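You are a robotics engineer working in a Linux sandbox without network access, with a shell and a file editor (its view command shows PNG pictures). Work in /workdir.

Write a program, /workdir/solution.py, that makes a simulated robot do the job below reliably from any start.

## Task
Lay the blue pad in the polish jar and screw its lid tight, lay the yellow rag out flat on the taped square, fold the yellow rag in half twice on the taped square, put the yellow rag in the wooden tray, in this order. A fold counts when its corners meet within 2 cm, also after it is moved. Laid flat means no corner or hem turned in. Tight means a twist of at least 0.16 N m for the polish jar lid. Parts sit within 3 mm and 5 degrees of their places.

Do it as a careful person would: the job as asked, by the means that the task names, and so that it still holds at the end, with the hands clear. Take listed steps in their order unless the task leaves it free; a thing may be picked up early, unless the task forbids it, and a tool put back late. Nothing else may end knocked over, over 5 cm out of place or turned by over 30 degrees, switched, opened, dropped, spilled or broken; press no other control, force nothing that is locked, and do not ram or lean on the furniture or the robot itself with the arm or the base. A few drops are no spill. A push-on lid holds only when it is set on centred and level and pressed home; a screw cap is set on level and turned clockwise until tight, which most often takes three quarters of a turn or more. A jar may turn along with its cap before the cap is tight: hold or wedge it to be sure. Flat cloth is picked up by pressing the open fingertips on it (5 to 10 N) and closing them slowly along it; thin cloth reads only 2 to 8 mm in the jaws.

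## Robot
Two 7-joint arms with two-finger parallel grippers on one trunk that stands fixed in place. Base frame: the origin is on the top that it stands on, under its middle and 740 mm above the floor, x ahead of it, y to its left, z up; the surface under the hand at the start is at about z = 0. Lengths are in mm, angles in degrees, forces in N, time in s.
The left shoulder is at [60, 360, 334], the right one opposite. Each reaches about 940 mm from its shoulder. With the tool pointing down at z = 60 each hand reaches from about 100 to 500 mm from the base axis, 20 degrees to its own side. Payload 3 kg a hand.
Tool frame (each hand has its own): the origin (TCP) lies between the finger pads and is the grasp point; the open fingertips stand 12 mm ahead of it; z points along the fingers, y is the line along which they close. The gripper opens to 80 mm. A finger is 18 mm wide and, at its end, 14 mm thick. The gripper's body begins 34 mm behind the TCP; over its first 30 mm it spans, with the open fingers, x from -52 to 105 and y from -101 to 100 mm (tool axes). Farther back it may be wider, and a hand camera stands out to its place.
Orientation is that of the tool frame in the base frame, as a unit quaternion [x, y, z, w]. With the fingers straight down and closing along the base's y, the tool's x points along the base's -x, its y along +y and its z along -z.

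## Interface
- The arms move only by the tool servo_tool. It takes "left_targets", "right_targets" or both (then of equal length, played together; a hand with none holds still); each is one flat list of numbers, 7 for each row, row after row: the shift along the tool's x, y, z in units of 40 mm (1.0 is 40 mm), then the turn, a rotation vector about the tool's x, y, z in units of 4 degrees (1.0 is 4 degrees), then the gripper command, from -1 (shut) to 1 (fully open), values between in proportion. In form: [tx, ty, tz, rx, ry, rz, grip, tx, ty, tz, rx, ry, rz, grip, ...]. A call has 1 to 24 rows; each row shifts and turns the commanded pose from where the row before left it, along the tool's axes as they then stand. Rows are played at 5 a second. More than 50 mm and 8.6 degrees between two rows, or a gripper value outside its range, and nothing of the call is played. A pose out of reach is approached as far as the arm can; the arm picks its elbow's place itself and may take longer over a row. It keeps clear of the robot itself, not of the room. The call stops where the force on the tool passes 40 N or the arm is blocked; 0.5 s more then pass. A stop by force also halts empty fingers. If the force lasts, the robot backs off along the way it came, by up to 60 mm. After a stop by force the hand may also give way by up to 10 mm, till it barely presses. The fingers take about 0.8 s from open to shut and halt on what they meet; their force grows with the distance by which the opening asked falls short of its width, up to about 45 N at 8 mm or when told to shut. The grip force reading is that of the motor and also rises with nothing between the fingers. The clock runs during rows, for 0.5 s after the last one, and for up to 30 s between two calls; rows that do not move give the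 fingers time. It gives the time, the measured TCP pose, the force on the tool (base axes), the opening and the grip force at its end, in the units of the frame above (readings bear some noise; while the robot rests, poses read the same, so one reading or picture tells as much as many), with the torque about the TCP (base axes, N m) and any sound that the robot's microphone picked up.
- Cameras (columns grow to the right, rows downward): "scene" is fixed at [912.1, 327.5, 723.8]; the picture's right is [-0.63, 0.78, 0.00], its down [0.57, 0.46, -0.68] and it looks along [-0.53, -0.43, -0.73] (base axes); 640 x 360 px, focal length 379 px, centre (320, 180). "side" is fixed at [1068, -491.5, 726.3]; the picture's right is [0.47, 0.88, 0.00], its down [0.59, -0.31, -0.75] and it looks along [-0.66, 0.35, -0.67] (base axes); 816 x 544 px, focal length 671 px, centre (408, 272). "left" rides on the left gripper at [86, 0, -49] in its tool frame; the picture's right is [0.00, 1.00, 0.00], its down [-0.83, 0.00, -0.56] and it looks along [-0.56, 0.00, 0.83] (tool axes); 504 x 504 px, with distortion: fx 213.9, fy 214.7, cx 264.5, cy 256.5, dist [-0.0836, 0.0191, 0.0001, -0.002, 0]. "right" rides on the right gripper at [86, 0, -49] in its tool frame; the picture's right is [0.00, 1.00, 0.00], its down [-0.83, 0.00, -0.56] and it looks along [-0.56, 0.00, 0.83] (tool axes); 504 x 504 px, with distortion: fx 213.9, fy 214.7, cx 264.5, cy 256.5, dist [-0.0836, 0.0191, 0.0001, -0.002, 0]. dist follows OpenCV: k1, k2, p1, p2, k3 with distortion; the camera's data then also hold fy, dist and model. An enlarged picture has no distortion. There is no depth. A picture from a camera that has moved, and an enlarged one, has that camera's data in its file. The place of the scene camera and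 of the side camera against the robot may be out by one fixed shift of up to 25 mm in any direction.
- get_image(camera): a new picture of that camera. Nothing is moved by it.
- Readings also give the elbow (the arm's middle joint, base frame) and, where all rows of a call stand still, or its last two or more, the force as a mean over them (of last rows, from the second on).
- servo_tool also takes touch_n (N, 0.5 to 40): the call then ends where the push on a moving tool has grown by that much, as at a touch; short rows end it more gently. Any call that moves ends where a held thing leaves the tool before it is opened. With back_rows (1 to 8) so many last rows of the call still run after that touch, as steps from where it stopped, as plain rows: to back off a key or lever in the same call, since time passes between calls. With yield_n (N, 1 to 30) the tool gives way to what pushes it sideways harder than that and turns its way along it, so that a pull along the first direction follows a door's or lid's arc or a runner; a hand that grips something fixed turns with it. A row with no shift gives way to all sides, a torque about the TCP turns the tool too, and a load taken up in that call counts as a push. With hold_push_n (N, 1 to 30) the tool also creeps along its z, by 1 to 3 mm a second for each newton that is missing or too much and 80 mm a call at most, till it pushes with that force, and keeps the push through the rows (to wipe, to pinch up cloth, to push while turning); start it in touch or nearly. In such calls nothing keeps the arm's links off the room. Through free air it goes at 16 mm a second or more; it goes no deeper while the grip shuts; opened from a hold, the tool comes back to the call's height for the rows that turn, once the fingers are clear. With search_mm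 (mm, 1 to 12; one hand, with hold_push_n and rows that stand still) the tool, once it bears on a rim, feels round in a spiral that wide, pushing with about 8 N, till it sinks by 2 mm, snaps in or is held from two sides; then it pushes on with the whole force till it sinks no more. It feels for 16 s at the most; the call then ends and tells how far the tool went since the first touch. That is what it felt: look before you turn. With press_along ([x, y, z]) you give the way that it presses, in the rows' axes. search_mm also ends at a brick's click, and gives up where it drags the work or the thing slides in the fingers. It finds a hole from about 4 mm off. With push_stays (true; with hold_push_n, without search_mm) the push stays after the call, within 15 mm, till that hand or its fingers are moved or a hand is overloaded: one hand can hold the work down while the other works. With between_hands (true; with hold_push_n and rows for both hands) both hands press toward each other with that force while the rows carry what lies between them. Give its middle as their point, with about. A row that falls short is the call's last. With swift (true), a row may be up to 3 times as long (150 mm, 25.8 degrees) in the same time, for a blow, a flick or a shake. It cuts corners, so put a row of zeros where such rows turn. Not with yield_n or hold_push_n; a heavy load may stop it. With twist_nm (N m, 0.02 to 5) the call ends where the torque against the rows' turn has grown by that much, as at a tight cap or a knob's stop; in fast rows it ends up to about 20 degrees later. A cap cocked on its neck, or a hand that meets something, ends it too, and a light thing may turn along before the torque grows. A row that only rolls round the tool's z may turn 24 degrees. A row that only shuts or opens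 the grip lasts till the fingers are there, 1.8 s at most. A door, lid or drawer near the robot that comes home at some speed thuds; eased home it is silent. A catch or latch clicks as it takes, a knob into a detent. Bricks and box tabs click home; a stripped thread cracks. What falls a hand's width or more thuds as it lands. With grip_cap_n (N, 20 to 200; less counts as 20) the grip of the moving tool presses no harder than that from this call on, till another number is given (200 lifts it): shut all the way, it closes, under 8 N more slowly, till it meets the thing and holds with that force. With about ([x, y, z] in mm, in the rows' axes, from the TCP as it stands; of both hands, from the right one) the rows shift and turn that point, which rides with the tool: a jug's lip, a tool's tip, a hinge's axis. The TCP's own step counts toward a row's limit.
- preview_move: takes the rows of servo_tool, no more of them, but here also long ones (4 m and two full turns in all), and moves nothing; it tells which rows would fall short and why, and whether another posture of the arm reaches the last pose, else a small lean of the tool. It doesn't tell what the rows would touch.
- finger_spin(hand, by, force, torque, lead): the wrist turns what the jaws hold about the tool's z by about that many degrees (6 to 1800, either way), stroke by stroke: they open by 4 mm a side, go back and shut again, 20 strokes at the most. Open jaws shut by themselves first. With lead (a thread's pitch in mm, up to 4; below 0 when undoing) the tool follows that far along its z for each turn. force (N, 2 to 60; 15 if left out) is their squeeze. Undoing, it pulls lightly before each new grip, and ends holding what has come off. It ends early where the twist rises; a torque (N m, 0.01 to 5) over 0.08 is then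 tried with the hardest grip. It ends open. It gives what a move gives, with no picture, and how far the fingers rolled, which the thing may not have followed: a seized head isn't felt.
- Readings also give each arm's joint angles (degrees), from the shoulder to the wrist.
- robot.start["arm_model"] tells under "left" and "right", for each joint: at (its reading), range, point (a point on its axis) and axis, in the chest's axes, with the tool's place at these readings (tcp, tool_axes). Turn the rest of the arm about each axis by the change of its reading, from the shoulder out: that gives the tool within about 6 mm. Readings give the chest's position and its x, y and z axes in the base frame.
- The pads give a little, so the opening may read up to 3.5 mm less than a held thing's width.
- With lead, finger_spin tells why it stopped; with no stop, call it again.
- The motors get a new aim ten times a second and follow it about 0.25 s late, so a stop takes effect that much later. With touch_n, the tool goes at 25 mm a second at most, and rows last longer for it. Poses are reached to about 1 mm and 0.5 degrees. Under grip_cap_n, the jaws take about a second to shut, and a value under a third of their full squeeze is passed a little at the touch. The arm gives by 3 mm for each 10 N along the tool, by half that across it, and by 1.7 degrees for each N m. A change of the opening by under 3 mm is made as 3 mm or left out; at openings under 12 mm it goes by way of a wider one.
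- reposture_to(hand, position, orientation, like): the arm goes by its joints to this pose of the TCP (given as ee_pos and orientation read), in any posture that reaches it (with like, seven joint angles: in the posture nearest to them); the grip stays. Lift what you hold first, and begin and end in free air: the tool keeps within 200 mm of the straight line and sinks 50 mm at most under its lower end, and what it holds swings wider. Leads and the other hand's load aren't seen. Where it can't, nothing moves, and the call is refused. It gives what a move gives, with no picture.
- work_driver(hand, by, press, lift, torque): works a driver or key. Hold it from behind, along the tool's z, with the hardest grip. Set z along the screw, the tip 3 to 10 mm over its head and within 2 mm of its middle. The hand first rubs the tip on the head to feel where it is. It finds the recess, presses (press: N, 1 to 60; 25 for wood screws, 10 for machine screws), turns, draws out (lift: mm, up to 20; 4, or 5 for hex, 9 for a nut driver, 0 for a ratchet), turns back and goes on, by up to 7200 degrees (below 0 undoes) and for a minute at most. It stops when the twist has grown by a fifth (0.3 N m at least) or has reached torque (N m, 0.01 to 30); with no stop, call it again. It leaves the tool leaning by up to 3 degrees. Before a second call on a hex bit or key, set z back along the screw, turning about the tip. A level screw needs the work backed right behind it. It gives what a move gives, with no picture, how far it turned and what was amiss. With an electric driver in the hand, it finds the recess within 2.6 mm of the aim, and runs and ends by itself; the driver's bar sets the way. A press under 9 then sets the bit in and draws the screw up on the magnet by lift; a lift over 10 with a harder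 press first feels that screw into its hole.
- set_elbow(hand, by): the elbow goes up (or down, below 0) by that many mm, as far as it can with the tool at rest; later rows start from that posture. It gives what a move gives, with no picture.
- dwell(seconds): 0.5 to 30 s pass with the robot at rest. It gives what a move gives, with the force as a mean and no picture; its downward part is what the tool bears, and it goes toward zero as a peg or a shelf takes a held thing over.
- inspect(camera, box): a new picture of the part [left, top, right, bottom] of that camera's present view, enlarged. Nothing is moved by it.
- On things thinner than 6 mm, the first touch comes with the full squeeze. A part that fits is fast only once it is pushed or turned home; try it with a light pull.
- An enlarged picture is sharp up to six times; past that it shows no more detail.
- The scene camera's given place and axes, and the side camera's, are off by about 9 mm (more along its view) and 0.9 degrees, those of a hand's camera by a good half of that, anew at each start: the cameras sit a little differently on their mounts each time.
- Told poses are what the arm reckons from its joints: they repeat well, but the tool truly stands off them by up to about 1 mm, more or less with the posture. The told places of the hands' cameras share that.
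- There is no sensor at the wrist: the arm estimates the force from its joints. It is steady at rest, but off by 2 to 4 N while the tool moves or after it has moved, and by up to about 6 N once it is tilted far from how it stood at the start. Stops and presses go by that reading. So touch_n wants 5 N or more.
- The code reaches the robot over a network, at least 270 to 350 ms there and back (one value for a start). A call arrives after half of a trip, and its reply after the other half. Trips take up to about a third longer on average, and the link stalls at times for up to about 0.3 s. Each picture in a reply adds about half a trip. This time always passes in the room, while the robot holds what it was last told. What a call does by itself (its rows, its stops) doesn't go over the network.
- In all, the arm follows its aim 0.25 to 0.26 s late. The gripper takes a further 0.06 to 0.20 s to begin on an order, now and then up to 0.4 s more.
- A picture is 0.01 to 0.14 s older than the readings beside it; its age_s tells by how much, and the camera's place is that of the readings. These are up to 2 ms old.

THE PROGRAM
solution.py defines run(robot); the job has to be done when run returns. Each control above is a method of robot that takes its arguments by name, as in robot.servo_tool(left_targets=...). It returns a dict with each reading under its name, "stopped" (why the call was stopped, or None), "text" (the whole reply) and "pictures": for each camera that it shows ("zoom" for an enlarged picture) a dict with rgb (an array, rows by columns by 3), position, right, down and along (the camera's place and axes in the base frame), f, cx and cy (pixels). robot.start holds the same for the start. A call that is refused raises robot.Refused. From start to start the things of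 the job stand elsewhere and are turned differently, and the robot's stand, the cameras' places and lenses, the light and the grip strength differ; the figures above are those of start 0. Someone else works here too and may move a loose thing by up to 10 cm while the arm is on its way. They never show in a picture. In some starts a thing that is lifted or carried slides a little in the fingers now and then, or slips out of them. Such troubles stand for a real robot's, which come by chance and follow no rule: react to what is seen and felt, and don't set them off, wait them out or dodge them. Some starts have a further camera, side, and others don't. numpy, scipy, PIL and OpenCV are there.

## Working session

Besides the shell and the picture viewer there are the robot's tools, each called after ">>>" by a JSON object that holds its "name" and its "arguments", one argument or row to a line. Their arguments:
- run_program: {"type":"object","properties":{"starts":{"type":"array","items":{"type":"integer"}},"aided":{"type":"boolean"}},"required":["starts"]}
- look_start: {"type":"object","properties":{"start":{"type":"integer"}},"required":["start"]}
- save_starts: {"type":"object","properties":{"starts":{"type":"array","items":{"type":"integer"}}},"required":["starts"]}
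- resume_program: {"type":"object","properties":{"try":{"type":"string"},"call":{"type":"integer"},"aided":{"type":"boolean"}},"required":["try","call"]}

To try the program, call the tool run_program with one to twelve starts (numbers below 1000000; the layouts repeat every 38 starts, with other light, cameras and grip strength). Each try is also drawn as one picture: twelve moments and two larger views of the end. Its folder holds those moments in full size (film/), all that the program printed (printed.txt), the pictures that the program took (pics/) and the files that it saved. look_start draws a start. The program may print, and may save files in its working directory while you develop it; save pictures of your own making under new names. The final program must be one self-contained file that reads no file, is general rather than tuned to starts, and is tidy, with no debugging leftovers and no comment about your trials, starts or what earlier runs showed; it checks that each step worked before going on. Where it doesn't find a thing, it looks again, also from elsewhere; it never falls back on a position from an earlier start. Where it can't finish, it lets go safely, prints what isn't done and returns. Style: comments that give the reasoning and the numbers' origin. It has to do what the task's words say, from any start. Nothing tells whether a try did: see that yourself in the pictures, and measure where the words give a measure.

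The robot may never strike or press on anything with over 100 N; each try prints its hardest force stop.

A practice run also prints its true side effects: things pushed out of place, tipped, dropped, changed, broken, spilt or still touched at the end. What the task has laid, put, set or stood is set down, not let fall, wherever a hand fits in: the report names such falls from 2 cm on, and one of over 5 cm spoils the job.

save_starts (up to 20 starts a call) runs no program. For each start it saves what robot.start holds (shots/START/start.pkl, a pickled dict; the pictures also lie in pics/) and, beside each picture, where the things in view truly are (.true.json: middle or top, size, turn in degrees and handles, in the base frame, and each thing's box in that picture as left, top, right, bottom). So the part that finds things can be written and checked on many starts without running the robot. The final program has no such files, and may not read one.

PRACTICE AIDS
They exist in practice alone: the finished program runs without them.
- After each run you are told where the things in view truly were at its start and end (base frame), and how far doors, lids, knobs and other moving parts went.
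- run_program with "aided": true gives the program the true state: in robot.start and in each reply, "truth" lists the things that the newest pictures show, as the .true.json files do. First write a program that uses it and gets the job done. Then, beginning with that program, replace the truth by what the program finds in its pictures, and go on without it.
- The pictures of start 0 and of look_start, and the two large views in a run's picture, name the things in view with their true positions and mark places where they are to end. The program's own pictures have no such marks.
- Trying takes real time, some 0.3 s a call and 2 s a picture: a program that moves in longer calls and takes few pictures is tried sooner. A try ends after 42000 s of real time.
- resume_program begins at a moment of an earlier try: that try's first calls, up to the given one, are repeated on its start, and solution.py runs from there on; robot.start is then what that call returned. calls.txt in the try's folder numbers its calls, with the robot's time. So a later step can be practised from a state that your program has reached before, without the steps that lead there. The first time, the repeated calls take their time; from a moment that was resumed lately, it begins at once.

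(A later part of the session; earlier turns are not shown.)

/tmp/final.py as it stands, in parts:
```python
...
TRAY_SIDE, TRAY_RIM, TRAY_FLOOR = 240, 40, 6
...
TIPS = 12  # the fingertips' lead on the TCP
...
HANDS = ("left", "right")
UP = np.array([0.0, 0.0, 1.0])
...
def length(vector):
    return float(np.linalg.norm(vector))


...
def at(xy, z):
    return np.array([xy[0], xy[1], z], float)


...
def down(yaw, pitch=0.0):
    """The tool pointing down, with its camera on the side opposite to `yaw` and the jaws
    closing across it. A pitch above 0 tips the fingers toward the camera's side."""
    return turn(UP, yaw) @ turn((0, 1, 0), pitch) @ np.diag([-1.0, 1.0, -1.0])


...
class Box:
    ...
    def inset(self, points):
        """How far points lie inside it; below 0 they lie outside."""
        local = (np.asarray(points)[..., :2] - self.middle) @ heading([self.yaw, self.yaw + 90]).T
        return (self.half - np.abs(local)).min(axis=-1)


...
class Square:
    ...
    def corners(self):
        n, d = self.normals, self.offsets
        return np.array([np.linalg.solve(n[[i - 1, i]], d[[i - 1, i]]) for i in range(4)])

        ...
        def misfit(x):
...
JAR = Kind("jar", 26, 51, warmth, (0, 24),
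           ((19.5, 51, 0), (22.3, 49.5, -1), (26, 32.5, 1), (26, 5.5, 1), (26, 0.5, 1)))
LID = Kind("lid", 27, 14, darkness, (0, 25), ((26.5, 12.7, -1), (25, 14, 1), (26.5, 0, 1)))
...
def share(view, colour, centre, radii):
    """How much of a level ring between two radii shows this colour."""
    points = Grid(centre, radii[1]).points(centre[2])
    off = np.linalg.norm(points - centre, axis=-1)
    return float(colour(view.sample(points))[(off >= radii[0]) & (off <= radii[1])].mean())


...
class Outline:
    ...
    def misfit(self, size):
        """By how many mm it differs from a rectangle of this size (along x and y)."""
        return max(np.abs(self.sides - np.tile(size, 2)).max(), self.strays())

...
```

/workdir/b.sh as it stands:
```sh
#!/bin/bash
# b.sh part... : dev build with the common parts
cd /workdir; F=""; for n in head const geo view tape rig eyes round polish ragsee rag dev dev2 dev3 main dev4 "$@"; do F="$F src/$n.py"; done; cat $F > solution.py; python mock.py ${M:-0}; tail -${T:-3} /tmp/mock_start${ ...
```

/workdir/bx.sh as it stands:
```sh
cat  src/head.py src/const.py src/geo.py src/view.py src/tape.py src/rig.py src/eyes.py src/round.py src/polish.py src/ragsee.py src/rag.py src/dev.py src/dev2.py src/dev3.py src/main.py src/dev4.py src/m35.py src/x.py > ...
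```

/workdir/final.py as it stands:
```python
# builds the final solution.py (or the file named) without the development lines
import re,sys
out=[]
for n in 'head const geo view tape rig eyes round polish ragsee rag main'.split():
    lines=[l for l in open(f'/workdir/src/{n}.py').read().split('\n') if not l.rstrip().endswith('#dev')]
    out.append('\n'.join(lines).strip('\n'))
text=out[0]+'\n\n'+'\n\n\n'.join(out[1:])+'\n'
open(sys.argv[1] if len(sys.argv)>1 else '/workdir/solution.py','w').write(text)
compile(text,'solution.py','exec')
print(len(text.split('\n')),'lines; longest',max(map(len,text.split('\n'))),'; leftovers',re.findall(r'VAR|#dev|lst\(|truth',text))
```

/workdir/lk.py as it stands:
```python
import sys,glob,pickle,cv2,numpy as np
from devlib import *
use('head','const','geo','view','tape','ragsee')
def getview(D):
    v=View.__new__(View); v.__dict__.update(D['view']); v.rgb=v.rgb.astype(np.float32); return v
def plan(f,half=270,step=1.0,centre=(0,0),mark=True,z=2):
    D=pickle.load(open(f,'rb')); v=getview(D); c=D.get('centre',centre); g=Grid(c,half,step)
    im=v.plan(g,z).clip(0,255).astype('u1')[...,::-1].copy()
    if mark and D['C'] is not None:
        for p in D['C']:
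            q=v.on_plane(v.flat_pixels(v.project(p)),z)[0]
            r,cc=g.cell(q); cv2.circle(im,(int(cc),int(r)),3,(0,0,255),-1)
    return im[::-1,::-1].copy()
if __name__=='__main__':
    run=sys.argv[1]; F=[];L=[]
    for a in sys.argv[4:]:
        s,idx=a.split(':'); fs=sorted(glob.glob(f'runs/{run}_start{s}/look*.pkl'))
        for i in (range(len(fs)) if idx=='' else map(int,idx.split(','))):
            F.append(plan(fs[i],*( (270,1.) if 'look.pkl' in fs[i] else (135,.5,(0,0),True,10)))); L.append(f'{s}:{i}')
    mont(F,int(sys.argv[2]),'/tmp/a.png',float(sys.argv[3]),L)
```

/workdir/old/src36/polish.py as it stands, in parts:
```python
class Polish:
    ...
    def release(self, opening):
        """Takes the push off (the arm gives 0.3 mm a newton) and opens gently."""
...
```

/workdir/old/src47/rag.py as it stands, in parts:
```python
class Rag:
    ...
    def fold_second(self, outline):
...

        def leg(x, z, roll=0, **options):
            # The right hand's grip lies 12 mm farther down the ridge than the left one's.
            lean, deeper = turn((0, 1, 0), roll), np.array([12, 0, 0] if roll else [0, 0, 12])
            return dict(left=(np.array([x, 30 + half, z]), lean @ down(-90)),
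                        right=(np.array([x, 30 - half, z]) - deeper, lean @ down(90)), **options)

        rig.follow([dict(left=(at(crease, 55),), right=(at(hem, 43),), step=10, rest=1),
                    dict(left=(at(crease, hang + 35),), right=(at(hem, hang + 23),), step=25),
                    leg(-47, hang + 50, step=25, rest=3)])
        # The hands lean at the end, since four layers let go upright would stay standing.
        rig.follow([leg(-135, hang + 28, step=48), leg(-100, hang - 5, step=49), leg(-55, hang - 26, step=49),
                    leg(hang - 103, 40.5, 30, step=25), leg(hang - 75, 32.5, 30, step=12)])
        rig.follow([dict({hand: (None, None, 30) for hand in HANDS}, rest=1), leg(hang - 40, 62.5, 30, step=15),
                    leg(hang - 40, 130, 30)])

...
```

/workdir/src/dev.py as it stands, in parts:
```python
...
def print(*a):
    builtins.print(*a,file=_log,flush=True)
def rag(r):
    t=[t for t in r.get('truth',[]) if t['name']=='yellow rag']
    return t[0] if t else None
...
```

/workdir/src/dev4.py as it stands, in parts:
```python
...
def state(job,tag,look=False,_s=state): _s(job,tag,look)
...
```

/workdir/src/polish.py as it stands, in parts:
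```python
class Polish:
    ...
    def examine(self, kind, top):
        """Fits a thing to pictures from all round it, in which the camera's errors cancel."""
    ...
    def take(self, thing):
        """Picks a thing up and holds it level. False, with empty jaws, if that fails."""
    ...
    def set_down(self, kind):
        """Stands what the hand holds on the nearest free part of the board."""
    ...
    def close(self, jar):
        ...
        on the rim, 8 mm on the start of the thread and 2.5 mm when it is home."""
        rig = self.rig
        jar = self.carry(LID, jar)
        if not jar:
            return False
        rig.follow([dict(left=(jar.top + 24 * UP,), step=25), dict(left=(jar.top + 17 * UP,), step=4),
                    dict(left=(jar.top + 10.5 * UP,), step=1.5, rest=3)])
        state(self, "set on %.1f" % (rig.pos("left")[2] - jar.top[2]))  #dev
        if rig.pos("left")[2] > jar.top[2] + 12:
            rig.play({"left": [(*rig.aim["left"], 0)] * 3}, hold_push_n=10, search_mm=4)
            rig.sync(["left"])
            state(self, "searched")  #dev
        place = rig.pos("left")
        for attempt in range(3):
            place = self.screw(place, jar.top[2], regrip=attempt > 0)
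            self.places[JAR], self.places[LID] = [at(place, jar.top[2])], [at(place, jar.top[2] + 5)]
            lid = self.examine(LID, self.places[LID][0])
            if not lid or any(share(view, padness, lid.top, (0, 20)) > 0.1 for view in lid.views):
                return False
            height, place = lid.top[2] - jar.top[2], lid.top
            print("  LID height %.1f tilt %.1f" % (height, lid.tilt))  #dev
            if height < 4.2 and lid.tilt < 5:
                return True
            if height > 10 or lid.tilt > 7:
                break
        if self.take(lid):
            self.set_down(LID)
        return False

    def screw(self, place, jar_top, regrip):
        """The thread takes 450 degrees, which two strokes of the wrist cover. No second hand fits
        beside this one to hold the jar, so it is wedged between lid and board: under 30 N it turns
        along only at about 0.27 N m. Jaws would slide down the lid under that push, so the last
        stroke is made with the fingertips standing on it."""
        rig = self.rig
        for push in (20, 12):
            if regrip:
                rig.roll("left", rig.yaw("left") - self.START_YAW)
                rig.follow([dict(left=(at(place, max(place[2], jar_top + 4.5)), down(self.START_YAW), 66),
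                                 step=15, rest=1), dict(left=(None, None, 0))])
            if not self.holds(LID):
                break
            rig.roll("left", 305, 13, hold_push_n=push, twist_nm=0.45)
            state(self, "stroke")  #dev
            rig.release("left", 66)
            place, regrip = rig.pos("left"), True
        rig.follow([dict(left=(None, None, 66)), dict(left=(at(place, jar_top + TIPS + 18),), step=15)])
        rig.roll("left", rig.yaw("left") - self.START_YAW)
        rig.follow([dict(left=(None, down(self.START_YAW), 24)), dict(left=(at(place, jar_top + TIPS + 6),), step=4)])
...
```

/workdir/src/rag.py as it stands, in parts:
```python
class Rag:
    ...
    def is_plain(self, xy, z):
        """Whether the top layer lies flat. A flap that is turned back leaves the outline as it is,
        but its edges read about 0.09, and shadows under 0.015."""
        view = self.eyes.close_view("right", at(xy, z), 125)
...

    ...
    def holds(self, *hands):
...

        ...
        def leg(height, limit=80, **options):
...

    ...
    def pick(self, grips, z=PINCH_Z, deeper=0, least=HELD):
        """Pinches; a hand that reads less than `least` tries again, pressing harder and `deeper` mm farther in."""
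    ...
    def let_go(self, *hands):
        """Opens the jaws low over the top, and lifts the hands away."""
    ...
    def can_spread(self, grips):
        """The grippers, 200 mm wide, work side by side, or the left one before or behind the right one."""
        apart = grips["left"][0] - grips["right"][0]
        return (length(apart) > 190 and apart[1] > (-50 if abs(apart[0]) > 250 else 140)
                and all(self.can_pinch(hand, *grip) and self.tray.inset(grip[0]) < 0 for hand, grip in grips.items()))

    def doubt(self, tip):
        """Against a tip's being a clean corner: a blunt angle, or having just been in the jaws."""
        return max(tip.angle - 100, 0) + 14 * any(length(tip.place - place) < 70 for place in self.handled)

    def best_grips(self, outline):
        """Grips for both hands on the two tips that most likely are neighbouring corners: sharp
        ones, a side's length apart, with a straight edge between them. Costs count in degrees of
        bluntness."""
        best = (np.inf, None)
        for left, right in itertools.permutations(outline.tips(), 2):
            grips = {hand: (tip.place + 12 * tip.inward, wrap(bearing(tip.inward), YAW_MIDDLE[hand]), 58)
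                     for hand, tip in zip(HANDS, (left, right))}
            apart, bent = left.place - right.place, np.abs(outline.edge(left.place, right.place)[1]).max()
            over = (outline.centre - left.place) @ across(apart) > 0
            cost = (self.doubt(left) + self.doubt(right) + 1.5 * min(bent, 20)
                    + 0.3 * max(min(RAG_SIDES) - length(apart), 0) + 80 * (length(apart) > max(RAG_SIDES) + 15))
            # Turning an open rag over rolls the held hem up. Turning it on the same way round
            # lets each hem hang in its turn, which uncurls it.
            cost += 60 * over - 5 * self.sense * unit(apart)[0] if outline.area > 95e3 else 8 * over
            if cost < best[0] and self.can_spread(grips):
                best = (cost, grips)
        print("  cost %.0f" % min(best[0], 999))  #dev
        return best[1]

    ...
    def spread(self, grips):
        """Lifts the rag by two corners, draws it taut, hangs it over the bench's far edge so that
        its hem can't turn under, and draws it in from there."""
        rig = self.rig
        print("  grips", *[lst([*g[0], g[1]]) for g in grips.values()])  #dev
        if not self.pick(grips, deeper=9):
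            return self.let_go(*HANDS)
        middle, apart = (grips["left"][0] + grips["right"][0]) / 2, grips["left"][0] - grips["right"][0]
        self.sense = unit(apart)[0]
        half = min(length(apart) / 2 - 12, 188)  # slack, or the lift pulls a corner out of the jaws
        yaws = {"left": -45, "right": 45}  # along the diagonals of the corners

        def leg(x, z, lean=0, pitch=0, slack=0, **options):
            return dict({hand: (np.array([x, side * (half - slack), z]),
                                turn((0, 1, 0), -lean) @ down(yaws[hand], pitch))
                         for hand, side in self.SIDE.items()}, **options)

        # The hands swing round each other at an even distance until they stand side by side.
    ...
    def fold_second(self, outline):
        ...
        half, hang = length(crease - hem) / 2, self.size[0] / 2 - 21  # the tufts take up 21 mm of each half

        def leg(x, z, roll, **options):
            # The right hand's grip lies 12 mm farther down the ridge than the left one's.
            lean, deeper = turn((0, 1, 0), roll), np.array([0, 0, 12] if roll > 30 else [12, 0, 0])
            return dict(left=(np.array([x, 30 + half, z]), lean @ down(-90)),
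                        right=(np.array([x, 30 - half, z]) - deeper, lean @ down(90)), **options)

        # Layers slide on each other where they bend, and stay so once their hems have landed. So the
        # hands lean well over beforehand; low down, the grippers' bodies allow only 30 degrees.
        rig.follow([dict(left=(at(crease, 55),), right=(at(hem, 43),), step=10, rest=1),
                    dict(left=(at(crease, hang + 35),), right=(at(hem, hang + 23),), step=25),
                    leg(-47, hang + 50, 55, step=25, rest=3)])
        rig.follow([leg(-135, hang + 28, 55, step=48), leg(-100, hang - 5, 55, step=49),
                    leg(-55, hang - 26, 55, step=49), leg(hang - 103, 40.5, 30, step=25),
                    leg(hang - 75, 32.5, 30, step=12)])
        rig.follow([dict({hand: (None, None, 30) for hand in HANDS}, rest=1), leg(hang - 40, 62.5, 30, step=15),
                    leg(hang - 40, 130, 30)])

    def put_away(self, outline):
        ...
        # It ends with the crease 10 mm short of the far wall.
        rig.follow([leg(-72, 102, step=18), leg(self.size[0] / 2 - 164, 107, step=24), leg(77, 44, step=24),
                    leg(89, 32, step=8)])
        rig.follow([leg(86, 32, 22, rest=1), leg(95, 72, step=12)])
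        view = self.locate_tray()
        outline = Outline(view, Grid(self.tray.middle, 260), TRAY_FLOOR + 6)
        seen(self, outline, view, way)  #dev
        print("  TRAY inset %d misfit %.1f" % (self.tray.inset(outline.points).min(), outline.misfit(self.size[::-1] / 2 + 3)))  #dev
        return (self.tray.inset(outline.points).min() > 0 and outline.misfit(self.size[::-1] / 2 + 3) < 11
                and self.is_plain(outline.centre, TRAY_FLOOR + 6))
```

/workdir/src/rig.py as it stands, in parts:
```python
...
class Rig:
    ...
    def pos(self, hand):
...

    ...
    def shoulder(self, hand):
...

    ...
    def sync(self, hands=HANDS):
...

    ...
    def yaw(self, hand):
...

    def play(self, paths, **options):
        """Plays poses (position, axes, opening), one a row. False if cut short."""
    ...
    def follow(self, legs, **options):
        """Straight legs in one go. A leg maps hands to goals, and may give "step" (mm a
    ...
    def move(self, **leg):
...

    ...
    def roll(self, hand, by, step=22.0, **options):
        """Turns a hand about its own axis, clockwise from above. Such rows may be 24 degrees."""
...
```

```bash
cd /workdir && cat sp.py lv.py t_pair2.py; ls runs | tail -30; cat runs/048_start114/log.txt | cut -c1-200 | head -60
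```

```text
# one token for each step
import sys,re,json,numpy as np
def steps(run,s):
    L=[l.strip() for l in open(f'runs/{run}_start{s}/log.txt')]; out=[]; cur=None
    for l in L:
        if l.startswith('SEEN'):
            m=re.match(r'SEEN t(\d+) (\S+) s(\d+) A(\d+)\S* \| ?(.*)',l); st=dict(t=int(m[1]),sides=json.loads(m[2]),s=int(m[3]),A=int(m[4]),truth=m[5])
            if cur: cur['after']=st; out.append(cur)
            cur=dict(before=st,lines=[])
        elif cur: cur['lines'].append(l)
    return out
def state(st):
    t=st['truth']
    if t.startswith('F'): return 'F%s/s%d/z%d'%(t.split()[-1].lstrip('0'),st['s'],max(json.loads(re.search(r'z(\S+)',t)[1])))
    if t.startswith('H'): return 'H%d/s%d'%(max(np.hypot(*json.loads(x)) for x in re.findall(r'\[\S+\]',t)),st['s'])
    if t.startswith('Q'): return 'Q%s/s%d'%(re.search(r'max (\d+)',t)[1],st['s'])
    return 'C%d'%st['A']
def action(c):
    T=' | '.join(c['lines']); g=re.search(r'grips (\S+) (\S+)',T); a=''
    if g:
        l,r=map(np.array,map(json.loads,g.groups()))
        a='flap' if c['before']['truth'].startswith('H') and 'cost' not in T else 'x' if c['before']['A']<95 else 'far' if min(l[0],r[0])>60 else 'near' if max(l[0],r[0])<-60 else 'L' if min(l[1],r[1])>60 else 'R' if max(l[1],r[1])<-60 else 'x'
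        t=re.search(r'taut (\d+)',T); a+=t[1] if t else '-'
        y=re.search(r'lay (\d+) (\d+)',T)
        if y: a+='(%s,%s)'%y.groups()
    elif 'shake' in T: a='shake'
    elif '| G ' in T: a='fold2'
    elif 'w1' in T: a='fold1:'+re.search(r'w1 (\d+)',T)[1]
    else: a='?'
    if 'LOST' in T: a+='LOST'
    if 'w0.0' in T: a+='*'*len(re.findall(r'pinch[^|]*w0.0',T))
    if 'limit at' in T: a+='!F'
    if 'other arm' in T: a+='!arm'
    elif 'out of reach' in T: a+='!reach'
    return a
if __name__=='__main__':
    import glob
    for run in sys.argv[1:]:
        for s in sorted(int(f.split('start')[1]) for f in glob.glob(f'runs/{run}_start*')):
            print(s,*['%s>%s'%(action(c),state(c['after'])) for c in steps(run,s)])
# lv.py run start:first:count ... : the looks of a run as one picture
import glob,sys
from lk import *
F=[];L=[]
for a in sys.argv[2:]:
    s,i,n=a.split(':'); fs=sorted(glob.glob(f'runs/{sys.argv[1]}_start{s}/look*_look.pkl'))[int(i):][:int(n)]
    F+=[plan(f,290,1.2) for f in fs]; L+=[s+':'+f[-11:-9] for f in fs]
mont(F,7,'/tmp/a.png',.5,L)
import glob,sys,itertools
from lk import *
use('rig','rag')
class G(Rig):
    def __init__(s,sq): s.frame=Frame(sq,0)
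for a in sys.argv[2:]:
    s,idx=a.split(':'); n=int(s)%38; r=Rag(G((430 if n in(11,12,33) else 480,-190 if n in (9,32,37) else -140)),None,np.array([0,320,60.])); r.tray=Box((20,-355),120,0)
    for i in idx.split(','):
        D=pickle.load(open(f'runs/{sys.argv[1]}_start{s}/look{i}_look.pkl','rb')); o=Outline(getview(D),Grid((0,0),330)); T=o.tips()
        print(s,i,[(np.round(t.place).astype(int).tolist(),int(t.angle),int(np.linalg.norm(D['C'][:,:2]-t.place,axis=1).min())) for t in T])
        for (i,l),(j,q) in itertools.permutations(enumerate(T),2):
            g={hand:(tip.place+12*tip.inward,wrap(bearing(tip.inward),YAW_MIDDLE[hand]),58) for hand,tip in zip(HANDS,(l,q))}
            ap=l.place-q.place
            if length(ap)>250 and (ap[1]>-50): print('   ',i,j,'len %d bent %d'%(length(ap),np.abs(o.edge(l.place,q.place)[1]).max()),'over',(o.centre-l.place)@across(ap)>0,'can',r.can_spread(g),[r.can_pinch(h,*x) for h,x in g.items()],ap.round())
041_start70
042_start100
042_start101
042_start102
042_start103
042_start104
042_start105
042_start106
042_start107
042_start108
042_start109
042_start110
042_start111
043_start109
044_start100
045_start111
046_start111
047_start111
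048_start112
048_start113
048_start114
048_start115
048_start116
048_start117
048_start118
048_start119
048_start120
048_start123
048_start125
048_start126
VAR tmax=800
SAW t30 jar [-13.7,328.1,64.1] t0 fit 0.56 err [-0.9,0.1,0.6] t0
SAW t40 pad [62.2,302.8,29.1] t2 fit 0.47 err [0.1,-0.4,1.1] t0
   last look pad 0.52 of 0.47
  gripped t55 [61.6,302.6,33.6] F[1,0,2] M0.04 w25.4 g6 
   last look jar 0.59 of 0.56
  cling 0.00
SAW t78 jar [-13.5,328.2,64.5] t1 fit 0.61 err [-0.7,0.1,1.0] t0
SAW t89 lid [170.9,309.6,22.6] t17 fit 0.45 err [0.2,0.3,-0.1] t20
   last look lid 0.53 of 0.45
  gripped t97 [170.5,311.1,23.3] F[1,1,1] M-0.06 w52.7 g43 
   last look jar 0.66 of 0.61
  set on 13.5 t107 [-12.6,327.1,78.0] F[-4,1,11] M-0.09 w52.7 g43 
  searched t124 [-13.5,325.9,77.6] F[1,1,7] M0.04 w52.7 g43 
  stroke t130 [-12.2,324.3,68.5] F[-1,-2,21] M-0.07 w52.7 g43 
  pressed t145 [-15.0,326.2,58.8] F[1,0,1] M-0.02 w24.2 g0 
    cut 147 stopped in row 9 (left hand): the force on the tool passed its limit at 40 N (the readings are from after the stop); the commanded pose is now the mea [26,23,-2,146,7,11,-4]
  tightened t147 [-13.0,324.1,24.4] F[0,2,2] M0.13 w24.2 g0 jar[-31,260,26] y-124 t0 pad[2,0,15] y-101 t0
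SAW t160 lid [-18.2,282.2,24.3] t85 fit 0.21 err [-28.5,58.2,16.7] t180
SAW t169 jar [-14.3,291.5,59.9] t12 fit 0.14 err [22.0,40.4,9.0] t0
SAW t185 jar [-12.4,75.2,51.5] t15 fit 0.15 err [19.7,-173.5,0.8] t0
SAW t195 jar [16.5,64.6,37.2] t36 fit 0.23 err [42.1,-177.1,-9.3] t0
SAW t212 jar [-32.8,255.4,52.5] t0 fit 0.62 err [-0.3,0.4,1.0] t0
SAW t222 pad [-31.0,253.5,49.9] t1 fit 0.48 err [-0.4,-0.4,0.9] t0
   last look pad 0.57 of 0.48
  gripped t230 [-30.6,253.5,53.3] F[0,0,1] M0.03 w44.0 g44 
SAW t242 jar [-32.7,253.4,52.4] t0 fit 0.64 err [-0.0,0.2,0.9] t0
   last look jar 0.66 of 0.64
  gripped t251 [-32.9,253.5,37.0] F[1,0,0] M0.04 w51.5 g43 
SAW t269 jar [-11.1,322.3,64.4] t1 fit 0.63 err [-0.4,-0.1,0.9] t0
SAW t280 lid [15.8,209.1,39.0] t66 fit 0.15 err [-33.4,46.4,29.1] t180
SAW t299 lid [48.0,169.2,16.3] t4 fit 0.48 err [-0.8,0.1,2.3] t180
   last look lid 0.56 of 0.48
  gripped t309 [47.4,168.7,16.5] F[0,-1,2] M-0.09 w52.7 g43 
   last look jar 0.61 of 0.63
  set on 15.7 t320 [-10.8,321.4,80.1] F[-1,1,14] M-0.07 w52.7 g44 
  searched t337 [-9.9,321.9,79.5] F[-1,2,6] M-0.12 w52.7 g43 
  stroke t345 [-8.6,319.7,78.5] F[-2,1,23] M-0.08 w52.7 g43 
  stroke t359 [-8.7,321.4,78.8] F[1,0,12] M0.09 w52.1 g43 
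  pressed t369 [-8.5,321.6,89.2] F[-5,3,29] M-0.03 w23.9 g0 
  tightened t375 [-7.6,319.4,89.3] F[-4,1,31] M-0.06 w23.9 g0 jar[1,315,38] y130 t0 pad[-1,-1,15] y-101 t0 lid[-8,5,32] y-160 t180
SAW t387 lid [-9.4,320.4,79.0] t3 fit 0.48 err [-1.5,-0.5,2.0] t180
  LID height 14.6 tilt 2.8
   last look lid 0.56 of 0.48
  gripped t401 [-11.5,322.5,70.6] F[1,0,2] M-0.16 w52.7 g43 
SAW t419 jar [-3.5,322.1,64.3] t0 fit 0.61 err [0.1,-0.8,0.8] t0
SAW t429 lid [57.8,314.2,23.7] t1 fit 0.46 err [-0.4,0.1,-2.3] t180
   last look lid 0.41 of 0.46
  gripped t438 [57.9,314.6,24.9] F[-1,1,1] M-0.16 w52.7 g44 
   last look jar 0.59 of 0.61
  set on 11.6 t448 [-3.1,322.8,75.9] F[0,0,5] M-0.09 w52.7 g44 
  stroke t456 [-1.8,321.2,74.8] F[1,1,20] M0.03 w52.7 g43 
  stroke t473 [-2.7,321.8,72.7] F[0,1,10] M-0.06 w52.4 g42 
  pressed t484 [-2.0,321.9,89.4] F[-7,5,30] M0.02 w24.2 g0 
  tightened t489 [-1.2,320.6,89.7] F[1,2,30] M-0.15 w24.2 g0 jar[-5,322,38] y-140 t0 pad[1,-1,15] y-102 t0 lid[5,-1,32] y-142 t180
SAW t501 lid [-2.3,320.4,79.2] t3 fit 0.44 err [-0.4,-0.3,2.2] t180
  LID height 14.9 tilt 3.1
   last look lid 0.58 of 0.44
  gripped t514 [-5.0,322.0,69.6] F[1,0,2] M-0.08 w53.3 g44 
    cut 518 stopped in row 6 (left hand): the force on the tool passed its limit at 40 N (the readings are from after the stop); the commanded pose is now the mea [-21,39,38,127,-49,31,-64]
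```

```bash
cd /workdir && python sp.py 048 | cut -c1-260 | head -150
```

```text
112 x295>F.87/s4/z6 R349>F.99/s6/z5 L309>F1.00/s6/z4 L368>F1.00/s23/z35 R307>F1.00/s5/z3 fold1:52>H2/s4 fold2>Q15/s3 ?>Q28/s5
113 x293>F.95/s6/z25 R-!arm>F.95/s6/z25 L369>F1.00/s4/z3 fold1:52*>H6/s4 fold2>Q12/s2 ?>Q43/s18 ?>Q43/s3 ?>Q43/s15 shake>H39/s26 x378>C73 x392>C88 x392>C46 x389>C44 x384>C48 shake>C50 x337>C93
114
115 x298>F.95/s7/z29 R372>F.98/s6/z2 L326>F1.00/s6/z4 R371>F.99/s5/z2 fold1:52>H7/s3 fold2*>Q17/s3 ?>Q38/s16 ?>Q38/s9 ?>Q38/s15 shake>C57 x372>C66 x335*!reach>C88 x362>F.95/s24/z26 R334>F.99/s15/z13 R349>F.98/s17/z11 L330>F.98/s15/z11 L359>F.97/s17/z12
116 x299>F.99/s5/z7 R369>F.99/s5/z3 fold1:52>H9/s3 fold2>C36 shake>C38 x384>C61 shake>C61 x227!arm>C83 x273>C91 x263*!arm>C105 L364>F.99/s8/z13 L316>F1.00/s6/z10 R365>F1.00/s12/z9 L335>F.99/s9/z8 L360>F.99/s11/z10
117 x299>F.98/s9/z9 R373>F.99/s6/z3 fold1:52>H8/s3 fold2>Q18/s3 ?>Q43/s22 ?>Q43/s5 ?>Q43/s22 shake>H58/s46 x391*!F>C86 x370>F.99/s7/z20 L325>F.97/s5/z19 L369>F1.00/s3/z18 L326>F1.00/s7/z18 R371>F1.00/s6/z17 fold1:52>H4/s3 fold2>Q18/s2
118 x298>F.97/s5/z9 R369>F.99/s5/z4 L329>F1.00/s5/z2 L379>F1.00/s13/z10 R331>F1.00/s3/z3 fold1:52>H5/s3 fold2>Q13/s5 ?>Q19/s9 ?>Q19/s6 ?>Q19/s11 shake>C46 x357>C92 x292*>F.92/s4/z1 L315>F.91/s17/z12
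119 x297>F.98/s10/z14 R332**>F.99/s8/z15 L-***>F.95/s10/z18 R317>F1.00/s5/z4 fold1:52>H2/s3 fold2>Q13/s2 ?>Q19/s5 ?>Q19/s8 ?>Q19/s6 shake*>C44 x317>C98 L333**>F.98/s8/z7 L318>F.98/s5/z5 fold1:52>H4/s3
120 x298>F.94/s17/z16 R349>F.99/s7/z1 R326>F.99/s6/z1 R361>F1.00/s4/z8 fold1:52>H5/s5 fold2>Q20/s3 ?>Q52/s17 ?>Q52/s5 ?>Q52/s14 shake>C52 x396>C52 x-***>C52 x279>F.86/s33/z26 L309*>F.91/s13/z26 L324>F1.00/s8/z21 L343*>F.96/s10/z21
123 x295>F.98/s6/z13 L353!F>F1.00/s5/z4 fold1:52!arm>H2/s3 fold2>Q11/s2 ?>Q18/s6 shake>C40 x330>F.95/s21/z34 shake*>C53 x360**>C75 x273>C74 x397>C56 x358>C107 L249**!arm>F.88/s9/z13
125 x299>F.97/s4/z7 L343*>F.99/s4/z7 L325>F1.00/s5/z4 fold1:52>H5/s3 fold2>Q13/s3 ?>Q29/s7 ?>Q29/s7 ?>Q29/s8 shake>C59 x395**!F>C98 x394>C68 x391>C51 x390>C59 x367>C46 x396>C53 x393>C43
126 x294>F.94/s20/z29 R-!arm>F.94/s20/z29 R-!arm>F.94/s21/z29 R-!arm>F.94/s20/z29 R-!arm>F.94/s20/z29 R-!arm>F.94/s19/z29 R-!arm>F.94/s20/z29 R-!arm>F.94/s21/z29 R-!arm>F.94/s20/z29 R-!arm>F.94/s19/z29 R-!arm>F.94/s20/z29 R-!arm>F.94/s21/z29 R-!arm>F.94/s20/z2
```

```bash
cd /workdir && cp -r src old/src48 && python - <<'EOF'
import re
p='src/rag.py'; s=open(p).read()
def rep(a,b):
    global s
    assert s.count(a)==1,(s.count(a),a)
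    s=s.replace(a,b)
rep('''        def leg(x, z, roll, **options):''','''        def leg(x, z, roll=0, **options):''')
rep('''np.array([0, 0, 12] if roll > 30 else [12, 0, 0])''','''np.array([12, 0, 0] if roll else [0, 0, 12])''')
rep('''        # Layers slide on each other where they bend, and stay so once their hems have landed. So the
        # hands lean well over beforehand; low down, the grippers' bodies allow only 30 degrees.
''','')
rep('''                    leg(-47, hang + 50, 55, step=25, rest=3)])
        rig.follow([leg(-135, hang + 28, 55, step=48), leg(-100, hang - 5, 55, step=49),
                    leg(-55, hang - 26, 55, step=49), leg(hang - 103, 40.5, 30, step=25),
                    leg(hang - 75, 32.5, 30, step=12)])''','''                    leg(-47, hang + 50, step=25, rest=3)])
        # The hands lean at the end, since four layers let go upright would stay standing.
        rig.follow([leg(-135, hang + 28, step=48), leg(-100, hang - 5, step=49), leg(-55, hang - 26, step=49),
                    leg(hang - 103, 40.5, 30, step=25), leg(hang - 75, 32.5, 30, step=12)])''')
# arm block
rep('''        """The grippers, 200 mm wide, work side by side, or the left one before or behind the right one."""
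        apart = grips["left"][0] - grips["right"][0]
        return (length(apart) > 190 and apart[1] > (-50 if abs(apart[0]) > 250 else 140)
''','''        """The grippers, 200 mm wide, work side by side, or the left one before or behind the right one,
        though not right under the other arm."""
        apart = grips["left"][0] - grips["right"][0]
        return (length(apart) > 190 and apart[1] > (-50 if abs(apart[0]) > 250 else 140)
                and length(grips["left"][0] - self.rig.shoulder("right")[:2]) > 235
''')
rep('''    def doubt(self, tip):
        """Against a tip's being a clean corner: a blunt angle, or having just been in the jaws."""
        return max(tip.angle - 100, 0) + 14 * any(length(tip.place - place) < 70 for place in self.handled)
''','''    def was_handled(self, tip):
        return any(length(tip.place - place) < 70 for place in self.handled)

    def doubt(self, tip):
        """Against a tip's being a clean corner: a blunt angle, or having just been in the jaws."""
        return max(tip.angle - 100, 0) + 14 * self.was_handled(tip)
''')
rep('''            # Turning an open rag over''','''            cost += 80 * (self.was_handled(left) and self.was_handled(right))  # the same again gains nothing
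            # Turning an open rag over''')
rep('''        if not self.pick(grips, deeper=9):
            return self.let_go(*HANDS)
        middle, apart''','''        if not self.pick(grips, deeper=9):
            self.let_go(*HANDS)
            self.handled = [xy for xy, _, _ in grips.values()]
            return
        middle, apart''')
open(p,'w').write(s)
EOF
grep -h "TRAY\|scoop" -B0 -A1 runs/042_start*/log.txt runs/048_start*/log.txt | cut -c1-150 | head -120
```

```text
  scoop w6.1
SEEN t486 [191,176,189,172] s3 A33.3 | Q u[4,0,-3,1] v[-2,0,0,0] max 8 z[7,8,10,14] top 22
  TRAY inset 4 misfit 5.5
  line 0.006
--
  scoop w6.3
SEEN t424 [188,174,189,174] s3 A33.3 | Q u[6,0,-2,1] v[-2,0,-2,-1] max 11 z[7,7,9,17] top 22
  TRAY inset 5 misfit 4.0
  line 0.005
--
  scoop w5.0
SEEN t492 [188,174,190,174] s2 A33.2 | Q u[4,0,-3,1] v[-3,0,1,0] max 17 z[9,9,10,26] top 26
  TRAY inset 1 misfit 3.9
  line 0.007
--
  scoop w5.3
SEEN t427 [172,196,168,194] s9 A33.1 | Q u[2,0,-4,-2] v[-6,0,-8,-3] max 9 z[7,9,12,13] top 32
  TRAY inset 5 misfit 9.5
  line 0.005
--
  scoop w6.5
SEEN t341 [170,194,169,194] s3 A33.1 | Q u[5,0,-6,-4] v[-9,0,-5,-4] max 11 z[7,8,9,13] top 24
  TRAY inset 6 misfit 5.4
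  line 0.006
--
  scoop w4.8
SEEN t580 [188,176,190,172] s2 A33.2 | Q u[7,0,-1,-1] v[-5,0,-1,0] max 13 z[7,7,12,17] top 22
  TRAY inset 3 misfit 5.6
  line 0.005
--
  scoop w4.4
SEEN t453 [168,189,169,195] s2 A32.7 | Q u[6,0,-5,-3] v[-8,0,-7,-4] max 12 z[7,9,13,14] top 25
  TRAY inset 9 misfit 6.0
  line 0.006
--
  scoop w4.3
SEEN t485 [169,194,171,195] s2 A33.4 | Q u[9,0,-2,-1] v[-4,0,-2,0] max 13 z[7,7,12,15] top 24
  TRAY inset 6 misfit 5.9
  line 0.005
--
  scoop w4.4
SEEN t470 [188,174,190,173] s2 A33.2 | Q u[6,0,-1,0] v[-4,0,1,-2] max 13 z[9,9,19,19] top 22
  TRAY inset 5 misfit 4.1
  line 0.005
--
  scoop w4.3
SEEN t523 [178,198,161,181] s5 A32.4 | Q u[4,0,-4,9] v[-4,0,10,23] max 28 z[8,8,14,16] top 30
  TRAY inset 5 misfit 9.5
  line 0.013
--
  scoop w3.6
SEEN t493 [210,182,185,169] s18 A34.3 | Q u[8,0,-3,36] v[-3,0,1,-18] max 43 z[7,8,9,15] top 31
  TRAY inset 1 misfit 21.4
SEEN t497 [182,34,190,13] s3 A4.9 | Q u[-4,0,1,-22] v[-8,0,3,-34] max 43 z[7,8,9,15] top 31
--
  scoop w3.4
SEEN t465 [207,175,186,173] s16 A34.1 | Q u[10,0,1,30] v[1,0,-1,-24] max 38 z[7,9,21,10] top 29
  TRAY inset 1 misfit 17.8
    repost r [42,9,3,105,-21,89,-40] [23,10,24,104,-24,90,-38]
--
  scoop w3.6
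SEEN t383 [216,179,185,174] s22 A34.7 | Q u[10,0,-2,36] v[2,0,-1,-20] max 43 z[7,7,16,21] top 35
  TRAY inset 2 misfit 26.6
    repost r [39,9,6,105,-21,89,-39] [23,9,23,105,-24,89,-38]
--
  scoop w4.4
SEEN t646 [179,201,160,182] s9 A32.7 | Q u[1,0,-5,15] v[-6,0,8,6] max 19 z[7,9,13,16] top 37
  TRAY inset 0 misfit 11.9
    repost r [41,9,5,105,-21,89,-40] [24,9,23,105,-24,89,-38]
--
  scoop w3.9
SEEN t573 [176,194,163,183] s5 A32.2 | Q u[9,0,-3,12] v[-3,0,6,13] max 19 z[11,10,13,17] top 28
  TRAY inset 3 misfit 7.0
  line 0.034
--
  scoop w3.3
SEEN t471 [209,184,184,173] s17 A34.4 | Q u[14,0,-2,44] v[-4,0,3,-21] max 52 z[11,9,12,8] top 34
  TRAY inset 5 misfit 20.1
    repost r [41,9,4,105,-21,89,-40] [26,10,21,105,-24,90,-38]
--
  scoop w3.1
    repost r [41,3,1,113,-22,85,-42] [24,3,18,113,-23,86,-42]
--
  scoop w4.1
SEEN t458 [177,199,162,183] s7 A32.6 | Q u[8,0,-6,7] v[-5,0,9,24] max 29 z[8,8,13,15] top 34
  TRAY inset 5 misfit 9.6
  line 0.073
```

```bash
cd /workdir && python - <<'EOF'
def rep(a,b):
    global s
    assert s.count(a)==1,(s.count(a),a)
    s=s.replace(a,b)
p='src/rag.py'; s=open(p).read()
rep('''        return (self.tray.inset(outline.points).min() > 0 and outline.misfit(self.size[::-1] / 2 + 3) < 11
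                and self.is_plain(outline.centre, TRAY_FLOOR + 6))''','''        # A layer that has slid makes opposite sides unequal, by about as much as it parts the corners.
        return (self.tray.inset(outline.points).min() > -2 and outline.misfit(self.size[::-1] / 2 + 3) < 11
                and np.abs(outline.sides[:2] - outline.sides[2:]).max() < 12
                and self.is_plain(outline.centre, TRAY_FLOOR + 6))''')
open(p,'w').write(s)
p='src/polish.py'; s=open(p).read()
a=s.index('        if rig.pos("left")[2] > jar.top[2] + 12:')
s=s[:a]+'''        if rig.pos("left")[2] > jar.top[2] + 12:
            rig.play({"left": [(*rig.aim["left"], 0)] * 3}, hold_push_n=10, search_mm=4)
            rig.sync(["left"])
            state(self, "searched")  #dev
        if rig.pos("left")[2] > jar.top[2] + 12:  # still on the rim, so it sits askew in the jaws
            rig.move(left=(at(rig.pos("left"), 105),), step=15)
            self.set_down(LID)
            return False
        place = rig.pos("left")
        for attempt in range(3):
            lid = self.lid_on(jar, self.screw(place, jar.top[2], regrip=attempt > 0))
            if lid and lid.top[2] < jar.top[2] + 6 and lid.tilt < 5:
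                lid = self.lid_on(jar, self.tighten(lid.top))
                if lid and lid.top[2] < jar.top[2] + 4.2 and lid.tilt < 5:
                    return True
            if not lid:
                return False
            if lid.top[2] > jar.top[2] + 10 or lid.tilt > 7:
                break
            place = lid.top
        if self.take(lid):
            self.set_down(LID)
        return False

    def lid_on(self, jar, place):
        """The lid, if it still covers the jar, which may have slid along with the hand to this place."""
        self.places[JAR], self.places[LID] = [at(place, jar.top[2])], [at(place, jar.top[2] + 5)]
        lid = self.examine(LID, self.places[LID][0])
        if lid: print("  LID height %.1f tilt %.1f" % (lid.top[2] - jar.top[2], lid.tilt))  #dev
        return lid if lid and all(share(view, padness, lid.top, (0, 20)) < 0.1 for view in lid.views) else None

    def screw(self, place, jar_top, regrip):
        """The thread takes 450 degrees, which two strokes of the wrist cover. No second hand fits
        beside this one to hold the jar, so it is wedged between lid and board."""
        rig = self.rig
        for push in (20, 12):
            if regrip:
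                rig.roll("left", rig.yaw("left") - self.START_YAW)
                rig.follow([dict(left=(at(place, max(place[2], jar_top + 4.5)), down(self.START_YAW), 66),
                                 step=15, rest=1), dict(left=(None, None, 0))])
            if not self.holds(LID):
                break
            rig.roll("left", 305, 13, hold_push_n=push, twist_nm=0.45)
            state(self, "stroke")  #dev
            rig.release("left", 66)
            place, regrip = rig.pos("left"), True
        rig.follow([dict(left=(None, None, 66)), dict(left=(at(place, jar_top + 75),), step=20)])
        return place

    def tighten(self, top):
        """Wedged with 30 N, the jar turns along only at about 0.27 N m. Jaws would slide down the
        lid under that push, so this last stroke is made with the fingertips standing on it."""
        rig = self.rig
        rig.roll("left", rig.yaw("left") - self.START_YAW)
        rig.follow([dict(left=(top + (TIPS + 15) * UP, down(self.START_YAW), 24), step=20),
                    dict(left=(top + (TIPS + 3) * UP,), step=4)])
        rig.play({"left": [(*rig.aim["left"], 24)] * 4}, hold_push_n=30)
        rig.sync(["left"])
        state(self, "pressed")  #dev
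        rig.roll("left", 240, 10, hold_push_n=30)
        state(self, "tightened", True)  #dev
        rig.sync(["left"])
        place = rig.pos("left")
        rig.follow([dict(left=(place + 15 * UP,), step=8), dict(left=(top + 72 * UP, None, 66), step=20)])
        return place
'''
open(p,'w').write(s)
EOF
grep -h "set on\|searched\|stroke\|pressed\|tightened\|LID h" runs/048_start11[2357]/log.txt runs/048_start12*/log.txt| cut -c1-170
```

```text
  set on 14.2 t110 [-29.4,308.9,77.0] F[-1,0,15] M-0.10 w52.4 g30 
  searched t117 [-33.4,313.6,71.8] F[1,-1,3] M0.05 w52.4 g30 
  stroke t123 [-31.2,312.8,68.3] F[2,0,20] M-0.10 w52.4 g30 
  stroke t137 [-31.9,312.3,66.4] F[2,-1,11] M0.06 w52.7 g31 
  pressed t148 [-32.1,312.8,78.6] F[-3,2,30] M-0.03 w24.5 g0 
  tightened t154 [-30.0,311.6,78.7] F[2,0,31] M0.09 w24.5 g0 jar[-29,314,37] y121 t0 pad[1,1,16] y-115 t0 lid[0,0,22] y-158 t0
  LID height 3.4 tilt 0.5
  set on 13.2 t144 [6.5,302.0,77.0] F[-3,3,7] M0.09 w52.8 g29 
  searched t162 [8.6,302.6,72.5] F[-2,2,8] M0.05 w52.8 g29 
  stroke t168 [9.4,301.6,68.5] F[-2,2,18] M0.10 w52.5 g29 
  stroke t186 [9.5,301.5,67.0] F[-1,0,10] M-0.05 w52.5 g30 
  pressed t197 [10.1,301.7,78.6] F[-8,4,30] M0.23 w24.0 g0 
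  tightened t202 [11.1,299.9,78.5] F[0,1,31] M-0.08 w24.0 g0 jar[12,301,37] y127 t0 pad[0,-1,16] y-95 t0 lid[0,0,22] y176 t0
  LID height 2.3 tilt 2.4
  set on 10.3 t105 [-53.0,333.2,75.1] F[0,-1,1] M0.02 w52.3 g44 
  stroke t110 [-52.0,333.2,69.3] F[-1,3,19] M-0.04 w52.1 g44 
  stroke t125 [-52.3,332.5,66.8] F[-1,-3,10] M-0.03 w52.5 g44 
  pressed t136 [-52.4,333.4,78.7] F[-6,0,28] M-0.07 w24.4 g0 
  tightened t141 [-51.4,331.7,78.3] F[-1,-1,30] M0.04 w24.4 g0 jar[-52,331,37] y123 t0 pad[3,0,16] y-84 t0 lid[0,0,22] y-31 t0
  LID height 2.8 tilt 0.6
  set on 10.0 t108 [-29.4,307.7,74.2] F[1,0,2] M0.13 w52.6 g41 
  stroke t114 [-28.1,306.1,67.8] F[0,1,22] M0.07 w52.6 g40 
  stroke t127 [-28.5,306.8,67.0] F[2,-1,13] M0.01 w52.2 g40 
  pressed t138 [-28.8,307.8,78.5] F[-3,4,28] M-0.01 w24.8 g1 
  tightened t144 [-27.3,306.3,78.5] F[1,2,33] M0.23 w24.8 g0 jar[-28,306,37] y132 t0 pad[-1,0,16] y-120 t0 lid[0,0,22] y67 t0
  LID height 2.0 tilt 2.6
  set on 9.7 t106 [-16.1,288.5,73.5] F[-1,0,0] M0.03 w52.1 g38 
  stroke t112 [-14.5,287.8,68.0] F[-1,1,21] M0.02 w52.1 g38 
  stroke t126 [-14.8,287.5,67.0] F[-1,-1,12] M-0.04 w52.8 g38 
  pressed t137 [-15.1,288.3,78.5] F[-6,4,28] M0.02 w24.0 g0 
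  tightened t142 [-13.2,286.4,78.4] F[0,0,31] M0.01 w24.0 g0 jar[-13,287,37] y157 t0 pad[-1,-1,16] y-142 t0 lid[0,0,22] y140 t0
  LID height 2.7 tilt 1.0
  set on 10.3 t146 [3.4,324.1,74.7] F[0,0,2] M0.33 w51.9 g42 
  stroke t152 [4.8,323.3,70.4] F[0,3,21] M0.10 w51.9 g41 
  stroke t167 [4.0,323.2,67.1] F[-1,0,12] M0.01 w52.7 g41 
  pressed t178 [4.9,323.2,78.7] F[-7,6,30] M0.16 w24.0 g0 
  tightened t183 [5.5,321.8,78.6] F[0,1,31] M0.17 w24.0 g0 jar[6,322,37] y117 t0 pad[-2,2,16] y-115 t0 lid[0,1,22] y0 t0
  LID height 3.1 tilt 1.2
  set on 10.7 t108 [16.0,309.8,75.0] F[0,0,0] M-0.05 w52.8 g33 
  stroke t113 [18.2,309.0,68.3] F[-2,2,22] M0.00 w52.6 g33 
  stroke t130 [17.9,308.6,66.7] F[-2,0,14] M0.03 w52.3 g34 
  pressed t141 [17.6,309.3,78.7] F[-6,2,30] M-0.17 w24.2 g0 
  tightened t146 [19.0,308.3,78.4] F[1,-1,32] M0.06 w24.2 g0 jar[19,308,37] y131 t0 pad[1,1,16] y-123 t0 lid[0,0,22] y135 t0
  LID height 2.7 tilt 0.3
  set on 10.5 t112 [-2.1,335.4,75.6] F[-2,-1,-1] M0.07 w52.8 g32 
  stroke t118 [0.1,333.8,69.3] F[-3,0,22] M-0.01 w52.8 g32 
  stroke t133 [-0.6,334.4,67.3] F[-1,-5,11] M0.18 w52.1 g32 
  pressed t143 [-1.0,335.0,78.5] F[-7,1,29] M-0.04 w24.0 g0 
  tightened t149 [0.8,333.8,78.4] F[0,-1,29] M0.07 w24.0 g0 jar[1,336,37] y130 t0 pad[0,0,16] y-162 t0 lid[0,0,22] y157 t0
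  LID height 2.5 tilt 2.7
```

```bash
cd /workdir && sed -i 's/# still on the rim, so it sits askew in the jaws/# still on the rim, so it is gripped anew/' src/polish.py && cat mock.py | head -60; ./b.sh m33; python final.py /tmp/final.py
```

```text
"""Smoke test: kinematics only, pictures drawn from a fixed plan view."""
import sys,os,pickle,copy,json,numpy as np,cv2
from scipy.spatial.transform import Rotation as Rot
class Refused(Exception): pass
class Mock:
    Refused=Refused
    def __init__(s,n):
        s.start=pickle.load(open(f'/workdir/shots/{n}/start.pkl','rb')); s.t=0; s.calls=0
        s.truth=json.load(open(f'/workdir/shots/{n}/pics/000_scene.true.json'))['things']; s.start['truth']=s.truth
        for t in s.truth:
            if t['name']=='yellow rag': t['lies_open']=1; t['own_corners']=[[660,-200,1],[660,-195,1],[300,-195,1],[300,-200,1]]
        s.p={h:np.array(s.start[h+'_ee_pos'],float) for h in('left','right')}
        s.R={h:Rot.from_quat(s.start[h+'_orientation']).as_matrix() for h in s.p}; s.w={h:80 for h in s.p}
        M=np.full((1200,1600,3),120,np.uint8); s.M=M
        def box(x0,x1,y0,y1,c): M[x0:x1,y0+800:y1+800]=c
        box(275,685,-349,69,(40,90,200)); box(295,665,-329,49,(120,120,120)); box(313,647,-323,43,(220,200,60))
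        for h in s.p: s.start['pictures'][h]=s.pic(h)
    def pic(s,h):
        R=s.R[h]; P=dict(position=s.p[h]+R@[86,0,-49],right=R@[0,1,0],down=R@[-.829,0,-.559],along=R@[-.559,0,.829],f=214.,cx=252.,cy=252.)
        v,u=np.indices((504,504)); d=((u-252)/214)[...,None]*P['right']+((v-252)/214)[...,None]*P['down']+P['along']
        k=-P['position'][2]/np.minimum(d[...,2],-1e-3); X=P['position']+d*k[...,None]
        P['rgb']=cv2.remap(s.M,(X[...,1]+800).astype('f4'),X[...,0].astype('f4'),cv2.INTER_LINEAR,borderValue=(100,100,100)); return P
    def rep(s,**k):
        s.calls+=1; r=dict(time=s.t,stopped=None,text='',truth=s.truth,pictures={},**k)
        for h in s.p: r.update({h+'_ee_pos':s.p[h].round(1).tolist(),h+'_orientation':Rot.from_matrix(s.R[h]).as_quat().tolist(),h+'_width':max(s.w[h],3),h+'_force':[0,0,0],h+'_moment':[0,0,0],h+'_finger_force':1.,h+'_joint angles':[0]*7})
        return r
    def servo_tool(s,left_targets=None,right_targets=None,**o):
        for h,T in(('left',left_targets),('right',right_targets)):
            if T is None: continue
            T=np.array(T).reshape(-1,7); assert 1<=len(T)<=24; n=len(T)
            for r in T:
                m=3 if o.get('swift') else 1; roll=np.linalg.norm(r[3:5])<1e-6
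                assert np.linalg.norm(r[:3])*40<=50*m and np.linalg.norm(r[3:6])*4<=(24 if roll else 8.6*m),r
                s.p[h]=s.p[h]+s.R[h]@r[:3]*40; s.R[h]=s.R[h]@Rot.from_rotvec(r[3:6]*4,degrees=True).as_matrix(); s.w[h]=(r[6]+1)*40
        s.t+=n/5+.8; return s.rep()
    def get_image(s,camera):
        r=s.rep(); r['pictures']={camera:s.pic(camera if camera in s.p else 'right')}; return r
    def inspect(s,camera,box):
        r=s.rep(); r['pictures']={'zoom':s.pic(camera if camera in s.p else 'right')}; return r
    def reposture_to(s,hand,position,orientation,like=None):
        s.p[hand]=np.array(position,float); s.R[hand]=Rot.from_quat(orientation).as_matrix(); return s.rep()
    def dwell(s,seconds): return s.rep()
    def preview_move(s,**k): return s.rep()
if __name__=='__main__':
    n=int(sys.argv[1]) if len(sys.argv)>1 else 0
    d=f'/tmp/mock_start{n}'; os.makedirs(d,exist_ok=True); os.chdir(d); open('log.txt','w')
    G={}; exec(compile(open('/workdir/solution.py').read(),'solution.py','exec'),G); m=Mock(n); G['run'](m); print('mock ok',m.calls,'calls',round(m.t),'s')
mock ok 195 calls 510 s
  taut 396 F0 w5.0 5.0 > 5.0 5.0
SEEN t509 [332,364,332,364] s1 A121.7 | H far[0,-5] near[0,-5] top 62
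END
1415 lines; longest 120 ; leftovers []
```

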